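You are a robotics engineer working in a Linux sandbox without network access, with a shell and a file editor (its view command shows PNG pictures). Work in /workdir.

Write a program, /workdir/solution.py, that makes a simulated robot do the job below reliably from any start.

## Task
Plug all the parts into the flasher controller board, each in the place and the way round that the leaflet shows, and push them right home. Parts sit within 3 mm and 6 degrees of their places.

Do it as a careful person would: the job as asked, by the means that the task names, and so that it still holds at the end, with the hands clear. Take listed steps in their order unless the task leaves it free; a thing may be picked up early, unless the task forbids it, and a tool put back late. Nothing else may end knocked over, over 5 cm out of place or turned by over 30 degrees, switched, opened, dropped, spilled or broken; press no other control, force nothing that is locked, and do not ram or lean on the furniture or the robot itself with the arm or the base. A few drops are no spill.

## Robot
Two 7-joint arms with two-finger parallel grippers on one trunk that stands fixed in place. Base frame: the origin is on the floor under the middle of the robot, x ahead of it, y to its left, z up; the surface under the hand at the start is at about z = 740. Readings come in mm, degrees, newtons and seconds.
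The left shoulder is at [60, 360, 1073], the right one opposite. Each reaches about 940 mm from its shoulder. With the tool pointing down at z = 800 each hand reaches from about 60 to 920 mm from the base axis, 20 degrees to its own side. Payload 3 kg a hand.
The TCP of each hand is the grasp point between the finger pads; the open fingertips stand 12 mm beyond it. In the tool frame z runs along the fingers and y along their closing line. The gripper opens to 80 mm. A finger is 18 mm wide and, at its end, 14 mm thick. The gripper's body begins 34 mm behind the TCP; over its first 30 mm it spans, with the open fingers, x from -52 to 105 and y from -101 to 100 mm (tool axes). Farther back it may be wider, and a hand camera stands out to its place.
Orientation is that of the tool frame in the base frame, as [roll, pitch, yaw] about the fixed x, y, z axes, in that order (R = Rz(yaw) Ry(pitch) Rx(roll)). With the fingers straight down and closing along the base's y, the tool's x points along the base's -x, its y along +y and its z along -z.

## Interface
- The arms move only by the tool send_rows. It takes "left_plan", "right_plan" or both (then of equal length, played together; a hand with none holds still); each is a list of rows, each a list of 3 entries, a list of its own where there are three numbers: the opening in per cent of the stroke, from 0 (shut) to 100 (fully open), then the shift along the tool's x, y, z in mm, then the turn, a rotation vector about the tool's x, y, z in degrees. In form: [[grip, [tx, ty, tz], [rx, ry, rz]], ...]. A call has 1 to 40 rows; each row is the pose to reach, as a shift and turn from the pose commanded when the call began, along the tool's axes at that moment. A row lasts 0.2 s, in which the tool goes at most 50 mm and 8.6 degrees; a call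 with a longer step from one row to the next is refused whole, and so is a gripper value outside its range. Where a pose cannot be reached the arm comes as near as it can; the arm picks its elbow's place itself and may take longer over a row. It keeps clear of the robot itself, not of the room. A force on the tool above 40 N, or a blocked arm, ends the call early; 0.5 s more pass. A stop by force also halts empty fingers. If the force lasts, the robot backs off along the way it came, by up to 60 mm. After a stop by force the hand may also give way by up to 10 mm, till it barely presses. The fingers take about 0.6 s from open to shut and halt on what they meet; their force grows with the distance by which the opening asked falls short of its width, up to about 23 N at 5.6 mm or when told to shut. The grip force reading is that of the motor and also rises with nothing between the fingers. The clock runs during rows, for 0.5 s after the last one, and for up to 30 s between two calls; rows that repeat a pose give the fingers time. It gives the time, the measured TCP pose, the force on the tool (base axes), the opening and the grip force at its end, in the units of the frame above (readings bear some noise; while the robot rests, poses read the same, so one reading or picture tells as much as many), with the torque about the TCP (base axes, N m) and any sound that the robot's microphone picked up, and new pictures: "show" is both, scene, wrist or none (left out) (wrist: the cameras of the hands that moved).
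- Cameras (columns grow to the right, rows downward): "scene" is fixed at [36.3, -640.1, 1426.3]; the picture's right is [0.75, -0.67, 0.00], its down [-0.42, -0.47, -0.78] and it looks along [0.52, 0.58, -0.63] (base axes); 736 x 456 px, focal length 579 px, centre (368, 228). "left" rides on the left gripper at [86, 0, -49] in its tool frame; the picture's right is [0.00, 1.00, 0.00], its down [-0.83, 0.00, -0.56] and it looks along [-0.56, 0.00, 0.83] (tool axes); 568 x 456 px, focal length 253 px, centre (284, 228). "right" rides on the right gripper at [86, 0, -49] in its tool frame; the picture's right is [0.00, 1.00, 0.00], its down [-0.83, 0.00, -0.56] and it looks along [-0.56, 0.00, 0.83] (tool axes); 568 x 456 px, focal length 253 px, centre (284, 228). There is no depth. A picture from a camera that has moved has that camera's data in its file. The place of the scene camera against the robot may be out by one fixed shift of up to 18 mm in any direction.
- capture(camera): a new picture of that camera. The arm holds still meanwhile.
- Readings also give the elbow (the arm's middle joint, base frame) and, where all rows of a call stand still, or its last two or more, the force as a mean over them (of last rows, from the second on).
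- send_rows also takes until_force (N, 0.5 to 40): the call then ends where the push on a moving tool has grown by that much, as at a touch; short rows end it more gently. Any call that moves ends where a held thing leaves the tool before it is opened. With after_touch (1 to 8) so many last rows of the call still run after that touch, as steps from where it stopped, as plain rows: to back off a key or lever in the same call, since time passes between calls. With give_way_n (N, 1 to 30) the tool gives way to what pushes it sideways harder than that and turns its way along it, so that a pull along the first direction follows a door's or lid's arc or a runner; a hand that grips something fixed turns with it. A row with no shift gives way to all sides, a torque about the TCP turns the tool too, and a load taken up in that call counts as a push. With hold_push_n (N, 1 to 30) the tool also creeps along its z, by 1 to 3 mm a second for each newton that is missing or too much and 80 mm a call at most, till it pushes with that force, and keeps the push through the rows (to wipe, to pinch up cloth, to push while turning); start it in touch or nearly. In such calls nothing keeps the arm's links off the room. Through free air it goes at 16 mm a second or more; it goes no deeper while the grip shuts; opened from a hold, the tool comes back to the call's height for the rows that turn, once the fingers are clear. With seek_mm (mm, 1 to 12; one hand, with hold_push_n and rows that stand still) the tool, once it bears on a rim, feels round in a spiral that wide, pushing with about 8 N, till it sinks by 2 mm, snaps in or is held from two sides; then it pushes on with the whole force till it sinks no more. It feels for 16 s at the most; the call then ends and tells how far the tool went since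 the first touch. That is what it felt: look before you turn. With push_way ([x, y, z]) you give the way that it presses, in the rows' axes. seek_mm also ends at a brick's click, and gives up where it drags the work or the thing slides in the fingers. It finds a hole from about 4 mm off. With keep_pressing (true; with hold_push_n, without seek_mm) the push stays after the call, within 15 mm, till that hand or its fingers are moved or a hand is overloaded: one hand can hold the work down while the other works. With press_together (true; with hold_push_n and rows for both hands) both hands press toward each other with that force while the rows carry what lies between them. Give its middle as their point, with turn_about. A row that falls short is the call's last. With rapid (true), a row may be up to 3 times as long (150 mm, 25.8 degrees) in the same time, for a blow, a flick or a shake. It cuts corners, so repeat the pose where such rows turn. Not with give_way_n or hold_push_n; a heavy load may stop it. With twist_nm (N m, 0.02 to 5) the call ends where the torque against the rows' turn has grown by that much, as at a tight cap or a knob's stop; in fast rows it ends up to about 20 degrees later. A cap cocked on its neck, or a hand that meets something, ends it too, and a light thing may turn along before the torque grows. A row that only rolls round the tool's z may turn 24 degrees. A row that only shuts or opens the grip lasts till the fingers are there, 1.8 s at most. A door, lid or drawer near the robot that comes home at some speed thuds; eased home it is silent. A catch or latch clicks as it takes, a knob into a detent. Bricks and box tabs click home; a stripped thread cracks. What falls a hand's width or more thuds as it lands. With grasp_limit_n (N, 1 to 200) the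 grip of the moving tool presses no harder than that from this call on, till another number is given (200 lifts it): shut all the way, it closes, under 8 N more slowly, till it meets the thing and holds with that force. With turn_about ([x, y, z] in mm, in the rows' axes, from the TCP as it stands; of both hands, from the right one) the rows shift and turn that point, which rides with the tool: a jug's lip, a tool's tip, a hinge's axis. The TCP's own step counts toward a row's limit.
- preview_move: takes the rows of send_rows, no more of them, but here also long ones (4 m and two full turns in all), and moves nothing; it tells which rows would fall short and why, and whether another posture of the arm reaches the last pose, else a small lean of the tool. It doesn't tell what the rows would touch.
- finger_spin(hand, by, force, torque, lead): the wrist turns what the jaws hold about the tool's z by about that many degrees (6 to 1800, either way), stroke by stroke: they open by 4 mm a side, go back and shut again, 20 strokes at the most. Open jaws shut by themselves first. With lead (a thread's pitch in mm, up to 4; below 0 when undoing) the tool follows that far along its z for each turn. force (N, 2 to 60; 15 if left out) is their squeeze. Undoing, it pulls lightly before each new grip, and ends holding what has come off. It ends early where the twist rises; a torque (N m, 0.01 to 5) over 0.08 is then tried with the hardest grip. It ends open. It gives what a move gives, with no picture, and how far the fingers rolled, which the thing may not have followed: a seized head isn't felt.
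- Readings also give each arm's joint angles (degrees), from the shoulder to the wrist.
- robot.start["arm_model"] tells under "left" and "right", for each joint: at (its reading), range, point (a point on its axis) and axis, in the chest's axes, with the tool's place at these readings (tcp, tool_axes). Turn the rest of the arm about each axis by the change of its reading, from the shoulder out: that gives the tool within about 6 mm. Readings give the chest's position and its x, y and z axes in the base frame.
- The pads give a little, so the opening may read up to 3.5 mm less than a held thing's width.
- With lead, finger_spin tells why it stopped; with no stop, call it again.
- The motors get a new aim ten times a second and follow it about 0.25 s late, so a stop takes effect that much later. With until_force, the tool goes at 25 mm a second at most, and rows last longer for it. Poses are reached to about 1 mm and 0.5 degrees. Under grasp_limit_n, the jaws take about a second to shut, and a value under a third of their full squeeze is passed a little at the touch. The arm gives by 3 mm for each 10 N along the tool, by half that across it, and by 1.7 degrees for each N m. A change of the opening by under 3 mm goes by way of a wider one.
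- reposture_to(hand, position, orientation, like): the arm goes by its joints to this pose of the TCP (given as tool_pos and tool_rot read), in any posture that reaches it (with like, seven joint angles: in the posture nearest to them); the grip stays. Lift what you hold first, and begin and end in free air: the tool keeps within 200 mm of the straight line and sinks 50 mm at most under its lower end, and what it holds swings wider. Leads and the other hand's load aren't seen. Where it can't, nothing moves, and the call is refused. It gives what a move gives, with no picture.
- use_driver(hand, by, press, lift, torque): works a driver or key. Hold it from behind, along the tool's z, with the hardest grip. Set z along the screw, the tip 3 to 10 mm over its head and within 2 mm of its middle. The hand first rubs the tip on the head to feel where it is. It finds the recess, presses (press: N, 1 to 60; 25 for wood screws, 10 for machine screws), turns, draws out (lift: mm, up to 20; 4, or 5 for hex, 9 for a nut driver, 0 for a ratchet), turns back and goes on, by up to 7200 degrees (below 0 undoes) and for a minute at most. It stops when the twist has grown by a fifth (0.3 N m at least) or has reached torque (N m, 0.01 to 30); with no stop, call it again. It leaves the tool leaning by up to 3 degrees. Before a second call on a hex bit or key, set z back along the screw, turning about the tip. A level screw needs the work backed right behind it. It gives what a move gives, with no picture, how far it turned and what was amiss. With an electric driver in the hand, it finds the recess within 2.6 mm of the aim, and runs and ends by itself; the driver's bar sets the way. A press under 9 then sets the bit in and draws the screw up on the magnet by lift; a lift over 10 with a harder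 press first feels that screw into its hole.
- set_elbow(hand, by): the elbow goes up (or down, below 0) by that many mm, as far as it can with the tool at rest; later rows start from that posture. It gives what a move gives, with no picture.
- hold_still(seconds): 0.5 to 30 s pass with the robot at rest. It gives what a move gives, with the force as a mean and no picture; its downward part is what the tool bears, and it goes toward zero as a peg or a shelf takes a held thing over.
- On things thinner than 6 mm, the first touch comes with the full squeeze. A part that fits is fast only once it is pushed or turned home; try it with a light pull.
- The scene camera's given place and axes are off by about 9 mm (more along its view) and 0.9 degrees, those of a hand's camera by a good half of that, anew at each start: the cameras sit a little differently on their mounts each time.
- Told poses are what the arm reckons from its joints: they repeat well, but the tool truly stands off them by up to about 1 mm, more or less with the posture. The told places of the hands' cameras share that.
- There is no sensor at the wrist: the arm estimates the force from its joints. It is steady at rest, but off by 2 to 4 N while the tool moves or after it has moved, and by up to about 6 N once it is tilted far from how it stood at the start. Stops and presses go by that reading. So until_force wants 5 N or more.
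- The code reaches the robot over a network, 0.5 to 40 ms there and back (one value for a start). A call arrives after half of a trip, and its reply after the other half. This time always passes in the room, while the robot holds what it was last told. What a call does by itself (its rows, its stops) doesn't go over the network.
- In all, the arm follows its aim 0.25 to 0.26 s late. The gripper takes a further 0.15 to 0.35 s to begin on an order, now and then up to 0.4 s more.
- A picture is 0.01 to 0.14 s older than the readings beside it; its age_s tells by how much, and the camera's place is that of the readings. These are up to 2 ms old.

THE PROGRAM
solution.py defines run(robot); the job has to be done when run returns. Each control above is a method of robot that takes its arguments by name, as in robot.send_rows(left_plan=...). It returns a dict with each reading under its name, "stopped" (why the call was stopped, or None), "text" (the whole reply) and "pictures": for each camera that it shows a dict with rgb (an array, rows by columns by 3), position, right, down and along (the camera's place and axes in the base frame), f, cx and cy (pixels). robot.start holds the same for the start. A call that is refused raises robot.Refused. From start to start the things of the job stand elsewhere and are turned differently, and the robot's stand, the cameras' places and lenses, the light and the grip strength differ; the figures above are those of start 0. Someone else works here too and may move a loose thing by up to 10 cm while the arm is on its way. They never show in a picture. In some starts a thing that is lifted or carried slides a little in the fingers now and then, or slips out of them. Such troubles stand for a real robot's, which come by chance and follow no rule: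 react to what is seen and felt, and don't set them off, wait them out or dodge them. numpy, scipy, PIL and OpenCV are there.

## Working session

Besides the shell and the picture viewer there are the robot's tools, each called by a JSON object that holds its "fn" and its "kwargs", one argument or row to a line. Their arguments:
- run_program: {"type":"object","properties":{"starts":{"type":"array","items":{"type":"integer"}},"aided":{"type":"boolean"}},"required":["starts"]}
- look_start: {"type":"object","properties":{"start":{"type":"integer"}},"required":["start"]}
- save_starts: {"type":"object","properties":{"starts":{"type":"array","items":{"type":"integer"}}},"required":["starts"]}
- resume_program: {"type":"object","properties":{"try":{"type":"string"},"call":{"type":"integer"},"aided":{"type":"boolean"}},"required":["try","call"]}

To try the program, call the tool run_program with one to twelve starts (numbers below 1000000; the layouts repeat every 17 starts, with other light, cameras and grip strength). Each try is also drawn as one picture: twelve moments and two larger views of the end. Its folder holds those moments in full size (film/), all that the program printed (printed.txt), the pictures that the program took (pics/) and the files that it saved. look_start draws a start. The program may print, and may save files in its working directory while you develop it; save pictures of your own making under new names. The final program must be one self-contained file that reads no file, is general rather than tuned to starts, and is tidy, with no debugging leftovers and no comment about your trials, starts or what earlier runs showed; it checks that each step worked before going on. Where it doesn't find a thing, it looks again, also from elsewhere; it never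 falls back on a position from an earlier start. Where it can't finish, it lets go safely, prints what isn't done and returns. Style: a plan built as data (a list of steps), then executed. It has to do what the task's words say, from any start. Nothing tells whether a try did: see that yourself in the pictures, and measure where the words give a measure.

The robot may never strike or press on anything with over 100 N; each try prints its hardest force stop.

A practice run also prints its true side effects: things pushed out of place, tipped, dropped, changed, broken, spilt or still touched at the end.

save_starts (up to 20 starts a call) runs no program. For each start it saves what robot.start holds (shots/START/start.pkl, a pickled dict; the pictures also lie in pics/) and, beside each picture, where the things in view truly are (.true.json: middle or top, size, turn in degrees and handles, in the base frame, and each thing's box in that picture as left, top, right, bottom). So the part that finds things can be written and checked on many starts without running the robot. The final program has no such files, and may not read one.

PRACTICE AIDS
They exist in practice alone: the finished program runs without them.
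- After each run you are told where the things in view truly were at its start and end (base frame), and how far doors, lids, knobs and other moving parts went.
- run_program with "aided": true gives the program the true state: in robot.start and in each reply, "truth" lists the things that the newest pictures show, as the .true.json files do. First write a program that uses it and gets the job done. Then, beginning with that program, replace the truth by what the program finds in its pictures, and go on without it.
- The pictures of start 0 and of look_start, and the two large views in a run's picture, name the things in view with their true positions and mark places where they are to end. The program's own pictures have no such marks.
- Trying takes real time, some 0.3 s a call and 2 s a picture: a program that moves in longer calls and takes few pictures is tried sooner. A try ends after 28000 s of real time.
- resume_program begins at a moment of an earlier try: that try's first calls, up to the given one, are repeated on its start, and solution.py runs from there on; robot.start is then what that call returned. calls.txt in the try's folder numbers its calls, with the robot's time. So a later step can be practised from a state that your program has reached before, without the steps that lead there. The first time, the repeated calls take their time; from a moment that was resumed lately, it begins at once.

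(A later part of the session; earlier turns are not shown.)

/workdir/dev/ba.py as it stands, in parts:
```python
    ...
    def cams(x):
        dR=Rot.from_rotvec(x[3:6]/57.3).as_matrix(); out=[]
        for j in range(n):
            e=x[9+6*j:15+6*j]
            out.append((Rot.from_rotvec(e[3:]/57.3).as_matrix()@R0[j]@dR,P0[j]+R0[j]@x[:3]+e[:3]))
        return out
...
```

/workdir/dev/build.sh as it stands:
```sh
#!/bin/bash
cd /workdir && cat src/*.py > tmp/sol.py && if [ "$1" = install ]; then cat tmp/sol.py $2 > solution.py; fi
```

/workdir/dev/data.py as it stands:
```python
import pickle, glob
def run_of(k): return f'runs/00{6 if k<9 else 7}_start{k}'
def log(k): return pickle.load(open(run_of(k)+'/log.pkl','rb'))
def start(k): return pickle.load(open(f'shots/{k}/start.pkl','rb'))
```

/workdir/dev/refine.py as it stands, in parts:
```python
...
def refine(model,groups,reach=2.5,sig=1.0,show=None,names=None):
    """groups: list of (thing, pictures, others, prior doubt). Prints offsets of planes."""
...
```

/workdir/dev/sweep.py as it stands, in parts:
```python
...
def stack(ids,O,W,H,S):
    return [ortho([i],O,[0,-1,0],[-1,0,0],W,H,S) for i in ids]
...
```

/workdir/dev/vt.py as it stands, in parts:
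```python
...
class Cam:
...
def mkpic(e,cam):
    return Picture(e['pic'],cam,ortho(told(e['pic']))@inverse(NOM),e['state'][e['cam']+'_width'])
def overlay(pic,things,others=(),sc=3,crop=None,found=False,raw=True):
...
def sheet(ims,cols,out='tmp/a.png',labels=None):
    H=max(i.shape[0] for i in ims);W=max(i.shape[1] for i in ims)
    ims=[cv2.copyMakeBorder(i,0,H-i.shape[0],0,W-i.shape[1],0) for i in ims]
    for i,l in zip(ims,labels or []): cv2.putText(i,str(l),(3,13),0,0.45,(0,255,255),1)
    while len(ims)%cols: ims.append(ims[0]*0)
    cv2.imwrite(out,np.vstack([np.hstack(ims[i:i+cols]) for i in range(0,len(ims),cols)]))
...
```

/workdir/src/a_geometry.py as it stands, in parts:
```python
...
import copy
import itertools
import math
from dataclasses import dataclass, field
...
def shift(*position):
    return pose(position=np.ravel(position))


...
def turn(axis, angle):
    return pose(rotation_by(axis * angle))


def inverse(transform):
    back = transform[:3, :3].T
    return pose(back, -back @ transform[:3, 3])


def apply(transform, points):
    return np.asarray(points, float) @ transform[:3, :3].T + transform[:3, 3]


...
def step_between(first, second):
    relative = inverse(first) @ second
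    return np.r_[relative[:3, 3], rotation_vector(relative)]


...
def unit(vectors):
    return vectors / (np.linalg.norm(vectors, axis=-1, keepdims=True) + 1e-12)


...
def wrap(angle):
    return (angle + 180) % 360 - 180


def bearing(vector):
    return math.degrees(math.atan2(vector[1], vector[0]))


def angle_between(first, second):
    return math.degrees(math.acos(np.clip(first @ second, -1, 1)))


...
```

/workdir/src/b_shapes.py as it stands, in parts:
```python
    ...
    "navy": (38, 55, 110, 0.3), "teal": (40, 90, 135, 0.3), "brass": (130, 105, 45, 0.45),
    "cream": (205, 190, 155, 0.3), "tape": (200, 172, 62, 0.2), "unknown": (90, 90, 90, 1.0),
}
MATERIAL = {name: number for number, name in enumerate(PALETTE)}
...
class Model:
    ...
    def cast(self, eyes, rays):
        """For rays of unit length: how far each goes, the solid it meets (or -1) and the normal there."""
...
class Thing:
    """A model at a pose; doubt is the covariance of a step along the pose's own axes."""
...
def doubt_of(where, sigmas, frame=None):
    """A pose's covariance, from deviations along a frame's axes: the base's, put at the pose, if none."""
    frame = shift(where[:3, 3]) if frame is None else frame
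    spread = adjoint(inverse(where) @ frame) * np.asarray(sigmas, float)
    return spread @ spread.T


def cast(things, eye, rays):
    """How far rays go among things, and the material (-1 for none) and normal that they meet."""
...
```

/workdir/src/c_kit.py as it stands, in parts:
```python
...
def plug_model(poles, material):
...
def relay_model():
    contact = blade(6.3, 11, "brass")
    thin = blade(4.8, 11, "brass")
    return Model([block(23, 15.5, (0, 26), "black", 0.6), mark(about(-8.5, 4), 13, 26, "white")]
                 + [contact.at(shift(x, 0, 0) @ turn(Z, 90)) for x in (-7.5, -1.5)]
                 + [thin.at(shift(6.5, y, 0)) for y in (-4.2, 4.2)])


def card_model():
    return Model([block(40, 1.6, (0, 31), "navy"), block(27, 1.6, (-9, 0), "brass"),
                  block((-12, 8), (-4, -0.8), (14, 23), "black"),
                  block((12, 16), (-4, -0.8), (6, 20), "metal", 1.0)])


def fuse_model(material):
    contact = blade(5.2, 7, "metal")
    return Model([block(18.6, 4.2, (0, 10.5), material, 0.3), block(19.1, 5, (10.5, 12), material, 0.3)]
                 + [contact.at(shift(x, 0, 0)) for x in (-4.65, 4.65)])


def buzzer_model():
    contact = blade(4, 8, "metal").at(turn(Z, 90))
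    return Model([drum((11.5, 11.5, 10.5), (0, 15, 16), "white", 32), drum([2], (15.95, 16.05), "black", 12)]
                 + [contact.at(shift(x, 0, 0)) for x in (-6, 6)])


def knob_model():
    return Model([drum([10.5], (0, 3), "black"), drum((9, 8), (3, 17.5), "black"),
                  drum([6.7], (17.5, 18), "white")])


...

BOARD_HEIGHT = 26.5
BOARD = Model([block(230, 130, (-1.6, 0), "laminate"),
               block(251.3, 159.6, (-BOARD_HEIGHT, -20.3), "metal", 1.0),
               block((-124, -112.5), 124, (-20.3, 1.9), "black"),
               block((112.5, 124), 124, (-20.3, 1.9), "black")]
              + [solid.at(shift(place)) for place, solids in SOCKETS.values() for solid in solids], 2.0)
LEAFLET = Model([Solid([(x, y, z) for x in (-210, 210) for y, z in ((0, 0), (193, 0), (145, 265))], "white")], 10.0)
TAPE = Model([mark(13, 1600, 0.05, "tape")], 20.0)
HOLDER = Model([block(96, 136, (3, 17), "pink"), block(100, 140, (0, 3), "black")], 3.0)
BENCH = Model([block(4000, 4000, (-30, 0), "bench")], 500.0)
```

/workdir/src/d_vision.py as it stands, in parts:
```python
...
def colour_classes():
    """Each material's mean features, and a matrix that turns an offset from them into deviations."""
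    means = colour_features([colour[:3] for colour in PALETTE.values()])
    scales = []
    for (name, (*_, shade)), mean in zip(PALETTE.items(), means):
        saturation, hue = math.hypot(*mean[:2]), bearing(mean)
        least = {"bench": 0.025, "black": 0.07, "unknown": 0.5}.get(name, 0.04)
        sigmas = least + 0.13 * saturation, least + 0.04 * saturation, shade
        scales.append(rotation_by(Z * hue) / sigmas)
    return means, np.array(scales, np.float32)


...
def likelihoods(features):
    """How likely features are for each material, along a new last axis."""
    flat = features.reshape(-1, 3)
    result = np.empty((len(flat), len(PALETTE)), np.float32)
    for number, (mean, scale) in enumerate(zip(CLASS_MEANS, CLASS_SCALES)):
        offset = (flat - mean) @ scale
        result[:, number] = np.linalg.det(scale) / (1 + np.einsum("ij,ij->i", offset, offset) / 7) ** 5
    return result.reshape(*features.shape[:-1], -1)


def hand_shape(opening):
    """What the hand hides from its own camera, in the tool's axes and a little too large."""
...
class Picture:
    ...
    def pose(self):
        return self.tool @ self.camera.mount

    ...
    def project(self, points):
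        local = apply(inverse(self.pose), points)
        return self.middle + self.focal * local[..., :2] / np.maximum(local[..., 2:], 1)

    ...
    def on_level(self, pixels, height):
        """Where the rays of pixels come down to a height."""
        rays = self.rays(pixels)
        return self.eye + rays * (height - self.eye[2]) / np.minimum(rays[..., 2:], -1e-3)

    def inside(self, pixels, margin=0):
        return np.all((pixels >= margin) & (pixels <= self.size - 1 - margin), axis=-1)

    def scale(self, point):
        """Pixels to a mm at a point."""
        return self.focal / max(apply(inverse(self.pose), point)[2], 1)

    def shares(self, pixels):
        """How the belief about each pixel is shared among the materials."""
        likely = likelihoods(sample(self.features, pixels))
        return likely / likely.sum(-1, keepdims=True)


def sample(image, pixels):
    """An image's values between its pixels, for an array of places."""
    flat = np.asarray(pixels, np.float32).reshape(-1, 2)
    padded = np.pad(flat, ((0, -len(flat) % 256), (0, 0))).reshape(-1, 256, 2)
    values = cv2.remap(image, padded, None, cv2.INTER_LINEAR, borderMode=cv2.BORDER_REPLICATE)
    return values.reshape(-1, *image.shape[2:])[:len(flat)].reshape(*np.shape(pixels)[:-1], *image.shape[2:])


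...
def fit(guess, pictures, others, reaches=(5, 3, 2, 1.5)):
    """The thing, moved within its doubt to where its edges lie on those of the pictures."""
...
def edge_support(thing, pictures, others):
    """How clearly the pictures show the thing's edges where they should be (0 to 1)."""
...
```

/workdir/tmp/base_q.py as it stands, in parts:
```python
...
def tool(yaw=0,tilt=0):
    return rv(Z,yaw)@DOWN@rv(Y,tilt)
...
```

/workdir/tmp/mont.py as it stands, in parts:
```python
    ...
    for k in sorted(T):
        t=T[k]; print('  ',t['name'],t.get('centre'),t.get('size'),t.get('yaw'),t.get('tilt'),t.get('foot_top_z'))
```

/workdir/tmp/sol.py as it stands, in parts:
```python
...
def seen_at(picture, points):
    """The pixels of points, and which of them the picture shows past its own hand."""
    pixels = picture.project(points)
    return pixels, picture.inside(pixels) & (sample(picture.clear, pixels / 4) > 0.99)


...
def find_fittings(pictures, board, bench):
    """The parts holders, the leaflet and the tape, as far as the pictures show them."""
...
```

```bash
cd /workdir && python3 - <<'E'
import sys; sys.path.insert(0,'dev')
from data import *
seen=set()
for k in range(17):
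    for e in log(k):
        for t in e['truth']:
            if t.get('tilt',0)!=0 or t['centre'][2] in(757,760):
                key=(t['name'].replace('red','').replace('blue','').replace('yellow',''),tuple(t['size']),t.get('tilt'),tuple(t['foot_top_z']))
                if key not in seen: seen.add(key); print(k,key,t['centre'][2])
E
cat >> src/c_kit.py <<'E'


@dataclass(eq=False)
class Kind:
    """A kind of part. turns: the yaws that leave it the same. ups: its axes that may point up at rest."""
    name: str
    model: Model
    colour: str
    turns: tuple
    ups: tuple

    def __post_init__(self):
        self.rests = []
        for up in map(unit, np.array(self.ups, float)):
            axis = unit(np.cross(up, Z)) if abs(up[2]) < 0.999 else X
            tipped = turn(axis, angle_between(up, Z))
            foot = [*apply(tipped, self.model.centre)[:2], apply(tipped, self.model.corners)[:, 2].min()]
            self.rests.append(shift(-np.array(foot)) @ tipped)


ROUND = tuple(range(0, 360, 30))
ANY_FACE = (Z, -Y, Y, X, -X, -Z)
ORANGE_PLUG = Kind("orange plug", plug_model(4, "orange"), "orange", (0,), ANY_FACE)
GREEN_PLUG = Kind("green plug", plug_model(3, "green"), "green", (0,), ANY_FACE)
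RELAY = Kind("relay", relay_model(), "black", (0,), ANY_FACE)
CARD = Kind("timer card", card_model(), "navy", (0,), (Z, -Y, (0, 1, 0.12)))
KNOB = Kind("knob", knob_model(), "black", ROUND, (Z, (0, 1, -0.15), -Z))
BUZZER = Kind("buzzer", buzzer_model(), "white", (0, 180), (Z, Y, X, -Z))
RED_FUSE, YELLOW_FUSE, BLUE_FUSE = (Kind(f"{colour} fuse", fuse_model(colour), colour, (0, 180), (Y, X, -Z))
                                    for colour in ("red", "yellow", "blue"))
KINDS = (ORANGE_PLUG, GREEN_PLUG, RELAY, CARD, KNOB, BUZZER, RED_FUSE, YELLOW_FUSE, BLUE_FUSE)
E
cat > src/f_parts.py <<'E'


# ----------------------------------------------------------------------------------------------
# Finding parts
# ----------------------------------------------------------------------------------------------

@dataclass(eq=False)
class Part(Thing):
    kind: Kind = None
    merit: float = 0.0


def height_under(things, places):
    """The height of the topmost surface at each place, and its material."""
    depth, material = np.full(len(places), np.inf), np.full(len(places), -1)
    eyes = np.c_[np.asarray(places)[:, :2], np.full(len(places), 2000.0)]
    for thing in things:
        back = inverse(thing.pose)
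        reached, met, _ = thing.model.cast(apply(back, eyes), np.tile(-back[:3, 2], (len(eyes), 1)))
        nearer = reached < depth
        depth[nearer], material[nearer] = reached[nearer], thing.model.materials[met[nearer]]
    return 2000 - depth, material


def gains(picture, pixels, others):
    """For each pixel and material, how much better (-1 to 1) it explains the pixel than the other things do.

    Also gives how far each pixel's ray is free; that is 0 where the picture shows nothing.
    """
    depth, expected, _ = cast([*others, *picture.hand], picture.eye, picture.rays(pixels))
    likely = likelihoods(sample(picture.features, pixels))
    usual = likely[np.arange(len(pixels)), expected]
    usual += np.where(expected == MATERIAL["bench"], 0.3 * likely[:, MATERIAL["shadow"]], 0)
    floor = likely[:, MATERIAL["unknown"], None]
    hidden = (expected == MATERIAL["unknown"]) | ~picture.inside(pixels)
    return (likely - usual[:, None]) / (likely + usual[:, None] + floor), np.where(hidden, 0, depth)


def window_about(picture, point, radius, cells):
    steps = np.linspace(-1, 1, cells) * radius * picture.scale(point) * picture.obliquity(point)
    return picture.project(point) + np.stack(np.meshgrid(steps, steps), -1)


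def agreement(part, pictures, others):
    """How well (up to 1) the part explains its pixels, less for its colour spilling over its outline."""
    score, area = 0.0, 60.0
    for picture in pictures:
        pixels = window_about(picture, part.centre, part.model.radius + 5, 44).reshape(-1, 2)
        gain, free = gains(picture, pixels, others)
        depth, material, _ = cast([part], picture.eye, picture.rays(pixels))
        shown, covered = depth < free + 1, np.uint8(material >= 0).reshape(44, 44)
        rim = (cv2.dilate(covered, np.ones((9, 9))) > cv2.dilate(covered, np.ones((3, 3)))).ravel() & (free > 0)
        score += gain[shown, material[shown]].sum() - gain[rim, MATERIAL[part.kind.colour]].clip(0).sum()
        area += shown.sum()
    return score / area


def resting_poses(kind, picture, pixel, others):
    """The poses in which a part could rest with its middle on a pixel's ray, each with its doubt."""
    level, around = others[0].pose[2, 3], np.array([(0, 0, 0), (7, 0, 0), (-7, 0, 0), (0, 7, 0), (0, -7, 0)])
    result = []
    for rest in kind.rests:
        upright, rise = rest[2, 2] > 0.99, apply(rest, kind.model.centre)[2]
        span = 360 // len(kind.turns) if abs(rest[2, 2]) > 0.99 else 360
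        for support, tolerance in ((0, 1), (6.2, 1), (17, 1), (BOARD_HEIGHT, 1), (BOARD_HEIGHT + 11, 4)):
            sunk = rest[2, 3] if upright and support > 10 and support != BOARD_HEIGHT else 0
            place = picture.on_level(pixel, level + support - sunk + rise) - rise * Z
            if np.abs(height_under(others, place + around)[0] - level - support).min() < tolerance:
                doubt = (4, 4, 0.7, 1.5, 1.5, 12) if support < 20 else (4, 4, 4, 12, 12, 12)
                result += [(shift(place) @ turn(Z, yaw) @ rest, doubt) for yaw in range(0, span, 15)]
    return result


def likely_poses(kind, picture, pixel, others, count):
    """The few resting poses that best explain the picture about a pixel, as parts."""
    poses = resting_poses(kind, picture, pixel, others)
    if not poses:
        return []
    cells, slack = 26, 5
    middle = apply(poses[0][0], kind.model.centre)
    wide = window_about(picture, middle, kind.model.radius * (cells + 2 * slack) / cells, cells + 2 * slack)
    gain, free = gains(picture, wide.reshape(-1, 2), others)
    gain[free < np.linalg.norm(middle - picture.eye) - 15] = 0
    rays = picture.rays(wide[slack:-slack, slack:-slack].reshape(-1, 2))
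    backs = np.array([inverse(where) for where, _ in poses])
    eyes = np.repeat(backs[:, :3, :3] @ picture.eye + backs[:, :3, 3], len(rays), axis=0)
    met = kind.model.cast(eyes, (rays @ backs[:, :3, :3].transpose(0, 2, 1)).reshape(-1, 3))[1]
    drawn = kind.model.materials[met].reshape(len(poses), -1)
    scores = 0
    for material in np.unique(kind.model.materials[:-1]):
        shifted = np.lib.stride_tricks.sliding_window_view(gain[:, material].reshape(wide.shape[:2]), (cells, cells))
        scores = scores + np.float32(drawn == material) @ shifted.reshape(-1, cells * cells).T
    chosen = []
    for number in np.argsort(-scores.max(1)):
        where, sigmas = poses[number]
        if all(min(np.linalg.norm(step_between(where @ turn(Z, yaw), part.pose)[3:]) for yaw in kind.turns) > 35
               or abs(where[2, 3] - part.pose[2, 3]) > 4 for part in chosen):
            row, column = divmod(scores[number].argmax(), 2 * slack + 1)
            centre = apply(where, kind.model.centre)
            moved = picture.on_level(pixel + wide[row, column] - wide[slack, slack], centre[2])
            where = shift(moved - centre) @ where
            chosen.append(Part(kind.model, where, doubt_of(where, sigmas, shift(moved)), kind))
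            if len(chosen) == count:
                break
    return chosen


def best_views(point, pictures, others, count=4):
    """The pictures that show a point unhidden and largest."""
    rated = []
    for picture in pictures:
        pixels, seen = seen_at(picture, point + np.array([(0, 0, 0), (9, 0, 0), (-9, 0, 0), (0, 9, 0), (0, -9, 0)]))
        free = cast(others, picture.eye, picture.rays(pixels))[0] > np.linalg.norm(point - picture.eye) - 15
        if (seen & free).sum() >= 3:
            rated.append(((seen & free).mean() ** 2 / np.linalg.norm(point - picture.eye), picture))
    return [picture for _, picture in sorted(rated, key=lambda pair: -pair[0])[:count]]


def fitted(part, pictures, others):
    """The part fitted to pictures and rated."""
    reach = np.clip(3 * max(picture.scale(part.centre) for picture in pictures), 3, 7)
    found = fit(part, pictures, others, (reach, 0.6 * reach, 2, 1.5))
    part = Part(part.model, found.pose, found.doubt, part.kind)
    part.merit = (agreement(part, pictures, others) + 1.5 * edge_support(part, pictures, others)) / 2
    return part


def patches(picture, colour, others):
    """The middles of part-sized patches of a colour that the other things don't account for."""
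    pixels = np.stack(np.meshgrid(*(np.arange(0.5, side, 2) for side in picture.size)), -1)
    number, marked = MATERIAL[colour], np.zeros(pixels.shape[:2], np.uint8)
    possible = picture.coarse_shares[..., number] > 0.2
    gain, free = gains(picture, pixels[possible], others)
    marked[possible] = (gain[:, number] > 0.5) & (free > 0) & (free < 600)
    marked = cv2.morphologyEx(cv2.morphologyEx(marked, cv2.MORPH_OPEN, np.ones((2, 2)), anchor=(0, 0)),
                              cv2.MORPH_CLOSE, np.ones((3, 3)))
    _, _, stats, middles = cv2.connectedComponentsWithStats(marked)
    result = []
    for (*_, width, height, area), middle in zip(stats[1:], 2 * middles[1:] + 2.5):
        place = picture.on_level(middle, others[0].pose[2, 3] + 15)
        to_mm = 2 / picture.scale(place)
        if 50 < area * to_mm ** 2 < 2500 and max(width, height) * to_mm < 90:
            result.append((middle, place))
    return result


def find_parts(kinds, pictures, others, wanted):
    """Parts of these kinds, best first, at places that wanted(place) accepts; others[0] is the bench."""
    found, tried = [], []
    for picture, colour in itertools.product(pictures, dict.fromkeys(kind.colour for kind in kinds)):
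        for pixel, place in patches(picture, colour, others + found):
            if not wanted(place) or sum(name == colour and np.linalg.norm(place - old) < 12 for name, old in tried) > 1:
                continue
            tried.append((colour, place))
            rivals, around = [], others + found
            for kind in (kind for kind in KINDS if kind.colour == colour):
                for guess in likely_poses(kind, picture, pixel, around, 4):
                    views = best_views(guess.centre, pictures, around, 3)
                    if views and agreement(guess, views, around) > 0:
                        rivals.append(fitted(guess, views, around))
            best = max(rivals, key=lambda part: part.merit, default=None)
            if best and best.merit > 0.45:
                found.append(best)
    return sorted((part for part in found if part.kind in kinds), key=lambda part: -part.merit)
E
python3 - <<'E'
s=open('/workdir/src/d_vision.py').read()
s=s.replace('''    def shares(self, pixels):''','''    def obliquity(self, point):
        """How much a ball at a point is drawn out in the picture."""
        return 1 / max(unit(point - self.eye) @ self.pose[:3, 2], 0.5)

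    @functools.cached_property
    def coarse_shares(self):
        return self.shares(np.stack(np.meshgrid(*(np.arange(0.5, side, 2) for side in self.size)), -1))

    def shares(self, pixels):''')
s=s.replace('''{"bench": 0.025, "black"''','''{"bench": 0.025, "shadow": 0.035, "black"''')
open('/workdir/src/d_vision.py','w').write(s)
s=open('/workdir/src/a_geometry.py').read()
s=s.replace("import itertools\n","import functools\nimport itertools\n")
open('/workdir/src/a_geometry.py','w').write(s)
s=open('/workdir/src/b_shapes.py').read()
s=s.replace('''"unknown": (90, 90, 90, 1.0),''','''"shadow": (100, 100, 100, 0.2),
    "unknown": (90, 90, 90, 1.0),''')
open('/workdir/src/b_shapes.py','w').write(s)
s=open('/workdir/src/c_kit.py').read()
s=s.replace("BOARD_HEIGHT = 26.5","BOARD_HEIGHT = 26.6")
open('/workdir/src/c_kit.py','w').write(s)
E
cat >> dev/vt.py <<'E'
NAME={'orange terminal plug':'orange plug','green terminal plug':'green plug','black knob':'knob'}
def load(k):
    C=pickle.load(open('tmp/cal.pkl','rb'))[k]; L=log(k); cams={}
    for h in('left','right'): cams[h]=Cam(C[0][h][1]); cams[h].mount=C[0][h][0]
    P=[mkpic(e,cams[e['cam']]) for e in L]; board=Thing(BOARD,C[1]); bench=Thing(BENCH,shift(0,0,C[1][2,3]-BOARD_HEIGHT))
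    T={}
    for e in L:
        for t in e['truth']: T[(t['name'],tuple(t['centre']))]=dict(t,name=NAME.get(t['name'],t['name']))
    return P,bench,board,list(T.values())
def compare(parts,T):
    names={k.name for k in KINDS}; out=[]; used=set()
    for t in T:
        if t['name'] not in names: continue
        c=[p for p in parts if p.kind.name==t['name'] and np.linalg.norm(p.centre-t['centre'])<12]
        if not c: out.append((t,None,None,None,None)); continue
        p=c[0]; used.add(id(p)); per=360/len(p.kind.turns)
        dy=0 if p.kind in(KNOB,BUZZER) else (bearing(p.pose[:3,0])-t['yaw']+per/2)%per-per/2
        out.append((t,p,p.centre-t['centre'],dy,angle_between(p.pose[:3,2],Z)-t['tilt']))
    return out,[p for p in parts if id(p) not in used]
E
cat > dev/t6.py <<'E'
from vt import *
def job(k):
    t0=time.time(); P,bench,board,T=load(k); P=P[2:]; fit_=find_fittings(P,board,bench); t1=time.time(); others=[bench,board]+fit_
    parts=find_parts(KINDS,P,others,lambda p:np.all(abs(apply(inverse(board.pose),p)[:2])<(420,270)))
    txt=f'{k} t {t1-t0:.0f} {time.time()-t1:.0f} '
    for f in fit_:
        nm={id(HOLDER):'parts holder',id(LEAFLET):'leaflet',id(TAPE):'tape'}[id(f.model)]; c=[t for t in T if t['name']==nm]
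        if c: t=min(c,key=lambda t:np.linalg.norm(t['centre']-f.centre)); txt+=f"{nm[:1]}{(f.centre-t['centre'])[:2].round(0)}{wrap(2*(bearing(f.pose[:3,0])-t['yaw']))/2:.0f} "
        else: txt+=nm+' '
    out,false=compare(parts,T); txt+=f' min merit {min(p.merit for _,p,*_ in out if p):.2f}'
    for t,p,d,dy,dt in out:
        if p is None: txt+=f"\n   MISS {t['name']} {t['centre']} tilt {t['tilt']}"
        elif abs(d).max()>2.5 or abs(dy)>8 or abs(dt)>8: txt+=f"\n   bad {t['name']} {t['centre']} {d} yaw {dy:.0f} tilt {dt:.0f} m {p.merit:.2f}"
    for p in false: txt+=f"\n   FALSE {p.kind.name} {p.centre.round(0)} m {p.merit:.2f}"
    pickle.dump(([(f.model is HOLDER,f.model is LEAFLET,f.pose) for f in fit_],[(p.kind.name,p.pose,p.merit,d,dy,dt) for t,p,d,dy,dt in out if p]),open(f'tmp/found{k}.pkl','wb'))
    return txt
if __name__=='__main__':
    from multiprocessing import Pool
    cv2.setNumThreads(1)
    with Pool(2) as pool:
        for txt in pool.imap(job,[int(a) for a in sys.argv[1:]] or range(17)): print(txt,flush=True)
E
cd dev && OMP_NUM_THREADS=1 OPENBLAS_NUM_THREADS=1 python3 t6.py 0 1 8 10
```

```text
0 (' fuse', (19.0, 5.0, 19.0), 88, (739.0, 745.0)) 742.0
0 ('timer card', (40.0, 5.0, 40.0), 3, (749.0, 789.0)) 769.0
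1 ('orange terminal plug', (22.0, 14.0, 23.0), 0, (749.0, 772.0)) 760.0
1 (' plug', (12.0, 12.0, 46.0), 90, (740.0, 752.0)) 746.0
3 ('relay', (23.0, 16.0, 37.0), 90, (740.0, 756.0)) 748.0
4 ('green terminal plug', (16.0, 14.0, 23.0), 0, (749.0, 772.0)) 760.0
7 ('green terminal plug', (16.0, 14.0, 23.0), 90, (740.0, 756.0)) 748.0
10 ('green terminal plug', (16.0, 14.0, 23.0), 90, (740.0, 754.0)) 747.0
16 ('green terminal plug', (16.0, 14.0, 23.0), 0, (746.0, 769.0)) 757.0multiprocessing.pool.RemoteTraceback: 
"""
Traceback (most recent call last):
  File "/workdir/dev/t6.py", line 4, in job
    parts=find_parts(KINDS,P,others,lambda p:np.all(abs(apply(inverse(board.pose),p)[:2])<(420,270)))
  File "/workdir/tmp/sol.py", line 933, in find_parts
    for pixel, place in patches(picture, colour, others + found):
                        ~~~~~~~^^^^^^^^^^^^^^^^^^^^^^^^^^^^^^^^^
  File "/workdir/tmp/sol.py", line 915, in patches
    gain, free = gains(picture, pixels[possible], others)
                 ~~~~~^^^^^^^^^^^^^^^^^^^^^^^^^^^^^^^^^^^
  File "/workdir/tmp/sol.py", line 813, in gains
    likely = likelihoods(sample(picture.features, pixels))
                         ~~~~~~^^^^^^^^^^^^^^^^^^^^^^^^^^
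  File "/workdir/tmp/sol.py", line 544, in sample
    values = cv2.remap(image, padded, None, cv2.INTER_LINEAR, borderMode=cv2.BORDER_REPLICATE)
cv2.error: OpenCV(4.12.0) /io/opencv/modules/imgproc/src/imgwarp.cpp:1703: error: (-215:Assertion failed) !_map1.empty() in function 'remap'

"""

The above exception was the direct cause of the following exception:

Traceback (most recent call last):
  File "/workdir/dev/t6.py", line 21, in <module>
    for txt in pool.imap(job,[int(a) for a in sys.argv[1:]] or range(17)): print(txt,flush=True)
               ~~~~~~~~~^^^^^^^^^^^^^^^^^^^^^^^^^^^^^^^^^^^^^^^^^^^^^^^^^
cv2.error: OpenCV(4.12.0) /io/opencv/modules/imgproc/src/imgwarp.cpp:1703: error: (-215:Assertion failed) !_map1.empty() in function 'remap'
```

```bash
cd /workdir && sed -i 's/np.pad(flat, ((0, -len(flat) % 256), (0, 0)))/np.pad(flat, ((0, 256 - len(flat) % 256), (0, 0)))/; s/return result.reshape(\*features.shape\[:-1\], -1)/return result.reshape(*features.shape[:-1], len(PALETTE))/' src/d_vision.py && sed -i 's/colour, (0, 180), (Y, X, -Z))/colour, (0, 180), ((0, 1, 0.035), X, -Z))/' src/c_kit.py && sed -i '1a os.environ["OMP_NUM_THREADS"]=os.environ["OPENBLAS_NUM_THREADS"]="1"' dev/vt.py && cd dev && python3 t6.py 0 1 8 10
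```

```text
0 t 2 48 p[0. 0.]-0 p[-0.  0.]-0 l[3. 1.]-0 tape  min merit 0.45
   bad green plug [660.0, -4.0, 751.0] [ 5.32 -1.03  0.86] yaw 8 tilt 180 m 0.50
   bad green plug [637.0, -299.0, 751.0] [3.66 3.16 0.71] yaw 176 tilt 179 m 0.46
   bad orange plug [417.0, -383.0, 751.0] [-0.41 -0.99  1.26] yaw 178 tilt 179 m 0.61
   MISS timer card [573.0, -306.0, 769.0] tilt 3
   bad buzzer [415.0, -147.0, 752.0] [-0.17 -1.73  0.82] yaw 0 tilt 179 m 0.57
1 t 2 35 p[-0. -0.]0 p[ 1. -1.]0 l[4. 0.]-0 tape  min merit 0.47
   MISS green plug [518.0, 274.0, 751.0] tilt 0
   bad green plug [769.0, 185.0, 751.0] [ 3.03 -1.33  2.06] yaw 4 tilt 179 m 0.47
   bad orange plug [667.0, -230.0, 760.0] [ 1.52 -0.83  9.82] yaw -180 tilt 178 m 0.75
   MISS timer card [709.0, -226.0, 769.0] tilt 3
8 t 2 32 p[-0.  1.]0 p[-0.  1.]-0 l[2. 1.]-0 tape  min merit 0.49
   bad green plug [534.0, 259.0, 751.0] [1.42 3.11 1.92] yaw -180 tilt 179 m 0.60
   MISS orange plug [571.0, -160.0, 760.0] tilt 0
   MISS timer card [612.0, -154.0, 769.0] tilt 3
   bad buzzer [421.0, 165.0, 752.0] [-1.05  0.53  5.19] yaw 0 tilt 179 m 0.49
10 t 2 34 p[ 1. -0.]-0 p[ 1. -1.]-0 l[4. 0.]-0 tape  min merit 0.50
   MISS yellow fuse [398.0, -292.0, 742.0] tilt 88
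   bad green plug [679.0, 116.0, 747.0] [-0.19  0.2   1.09] yaw 179 tilt -0 m 0.79
   bad green plug [597.0, -174.0, 751.0] [ 0.34 -0.87 -2.94] yaw 141 tilt 91 m 0.50
   bad orange plug [674.0, -287.0, 760.0] [ 1.31 -1.4   8.91] yaw 179 tilt 179 m 0.79
   MISS timer card [716.0, -293.0, 769.0] tilt 3
   bad buzzer [439.0, -203.0, 752.0] [-3.35 -6.4  -0.42] yaw 0 tilt 89 m 0.55
```

```bash
cd /workdir && cat >> dev/vt.py <<'E'
KIND={k.name:k for k in KINDS}
def from_truth(t):
    k=KIND[NAME.get(t['name'],t['name'])]; out=[]
    for rest in k.rests:
        if abs(angle_between(rest[:3,2],Z)-t['tilt'])>20: continue
        if abs(rest[2,0])>.9: opts=[turn(Z,a)@rest for a in range(0,360,20)]
        else: opts=[turn(Z,t['yaw']-bearing(rest[:3,0])+a)@rest for a in k.turns[:2]]
        if abs(2*apply(rest,k.model.centre)[2]-np.ptp(t['foot_top_z']))>1.6 and 'fuse' not in k.name and t['tilt']>20: continue
        for w in opts:
            c=apply(w,k.model.centre); w=shift(*(np.array(t['centre'])-c)[:2],max(t['foot_top_z'][0],740)+.1)@w
            out.append(Part(k.model,w,doubt_of(w,(2,2,.7,1.5,1.5,3),shift(t['centre'])),k))
    return out
def best_truth(t,P,others):
    c=[]
    for g in from_truth(t):
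        V=best_views(g.centre,P,others,8)
        if V: c.append((fitted(g,V,others),V))
    return max(c,key=lambda a:a[0].merit) if c else (None,None)
def closeups():
    P,bench,board,T=load(0); cams={'left':P[0].camera,'right':P[1].camera}
    L4=pickle.load(open('runs/004_start0/log.pkl','rb')); L5=pickle.load(open('runs/005_start0/log.pkl','rb'))
    return [mkpic(e,cams[e['cam']]) if e['cam']!='scene' else None for e in L4],[mkpic(e,cams[e['cam']]) for e in L5],L5,bench,board,T
E
cat > dev/t7.py <<'E'
from refine import *
P4,P5,L5,bench,board,T=closeups(); others=[bench,board]; ims=[]
G={k.name:[] for k in KINDS}
for t in T:
    if t['name'] in KIND:
        p,V=best_truth(t,P4[6:65],others)
        if p: G[t['name']].append((p,V,others,doubt_of(p.pose,(1,1,.3,.5,.5,2))))
for b,name in zip(range(5,65,10),('orange plug','green plug','timer card','relay','buzzer','knob')):
    tcp=P5[b+1].tool[:3,3]; t=min((t for t in T if t['name']==name),key=lambda t:np.linalg.norm(tcp-t['centre']))
    p,V=best_truth(t,P5[b:b+2],others); G[name].append((p,V,others,doubt_of(p.pose,(1,1,.3,.5,.5,2)))); ims+=[overlay(P5[b+1],[p],others,3,55,True)]
    rel=inverse(P5[b+2].tool)@p.pose
    for j in (3,4,5,6):
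        st=L5[b+j]['state']; Tl=pose(Rotation.from_euler('xyz',st['right_tool_rot'],degrees=True).as_matrix(),st['right_tool_pos'])
        oth=[Thing(hand_shape(st['right_width']),Tl)] if j>3 else []
        w=Tl@rel; q=fitted(Part(p.model,w,doubt_of(w,(2,2,2,1,1,1)),p.kind),[P5[b+j]],oth); G[name].append((q,[P5[b+j]],oth,doubt_of(w,(1,1,1,.5,.5,.5)))); ims+=[overlay(P5[b+j],[q],oth,3,55,True)]
sheet(ims,5)
G['red fuse']+=G['yellow fuse']+G['blue fuse']
for n,show in(('orange plug',(0,1,2,5,6,9)),('green plug',(0,1,2,5,7)),('timer card',None),('relay',None),('buzzer',None),('knob',None),('red fuse',None)):
    print(n); refine(KIND[n].model,G[n],3,show=show)
E
cd dev && python3 t7.py
```

```text
orange plug
0 orange x -10.86 10.86 | y -7.02 6.96 | z -0.10 14.94
1 orange x -9.55 9.29 | y -3.15 3.40? | z -8.01 0.14
2 metal x -9.49? -5.61 | y -7.20 -7.14 | z 7.14? 10.86?
5 metal x 5.60? 9.73? | y -7.22 -7.22 | z 7.04? 10.80?
6 black x -9.23 -5.97 | y -0.05 4.35 | z 15.12 15.21
9 black x 6.06 9.41 | y -0.11 4.34 | z 15.08 15.06
green plug
0 green x -8.09 8.12 | y -6.84 6.98 | z 0.19 14.89
1 green x -6.68 6.80 | y -3.24? 3.45 | z -7.94 0.14
2 metal x -7.09 -3.63 | y -7.06 -6.99 | z 7.35? 11.18
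5 black x -6.76 -3.43 | y 0.03 4.59 | z 15.14 15.17
7 black x 3.41 6.79 | y -0.08 4.41 | z 15.31 15.24
timer card
0 navy x -20.25 19.60? | y -0.75 0.99 | z -0.42 30.92
1 brass x -13.52? 14.07? | y -0.68 0.86 | z -8.51 0.07
2 black x -12.12 8.19? | y -3.93 -0.84 | z 15.29? 23.13
3 metal x 11.84? 16.27? | y -3.99 -1.43? | z 6.87? 20.19?
relay
0 black x -11.60 11.43 | y -7.73 7.78 | z 0.05 25.87
1 white x -10.28 -6.22 | y -6.64 6.60 | z 26.13 26.13
2 brass x -7.80 -7.19 | y -3.40 3.28 | z -10.71? 0.02
3 brass x -1.36 -1.30 | y -3.70 3.65? | z -10.94 -0.16?
4 brass x 4.18 8.97 | y -4.75 -3.66 | z -10.99? -0.49?
5 brass x 4.07? 8.69 | y 3.68 4.73 | z -10.87? -0.21?
buzzer
0 white x -11.63? 11.32 | y -11.73 11.43 | z -0.36 16.04?
1 black x -2.04 1.81 | y -1.99 1.86 | z 15.85 15.90
2 metal x -6.33? -5.54 | y -1.60? 1.56? | z -8.20? -0.39?
3 metal x 5.84 6.53? | y -1.74? 1.67? | z -7.87? -0.16?
knob
0 black x -11.02 10.80 | y -10.88 11.11 | z -0.34 1.88
1 black x -9.49 8.90 | y -8.58? 8.56? | z 3.05 17.98
2 white x -6.75 6.75 | y -6.91 6.61 | z 17.61 17.83
red fuse
0 red x -9.17 9.21 | y -1.94 1.82 | z -0.32 11.95
1 red x -9.44 9.49 | y -2.40 2.35 | z 10.30 12.22
2 metal x -7.28 -1.88 | y 0.21 0.21 | z -7.14 -0.25
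3 metal x 1.93 7.26 | y -0.05 0.07 | z -7.16 -0.25
```

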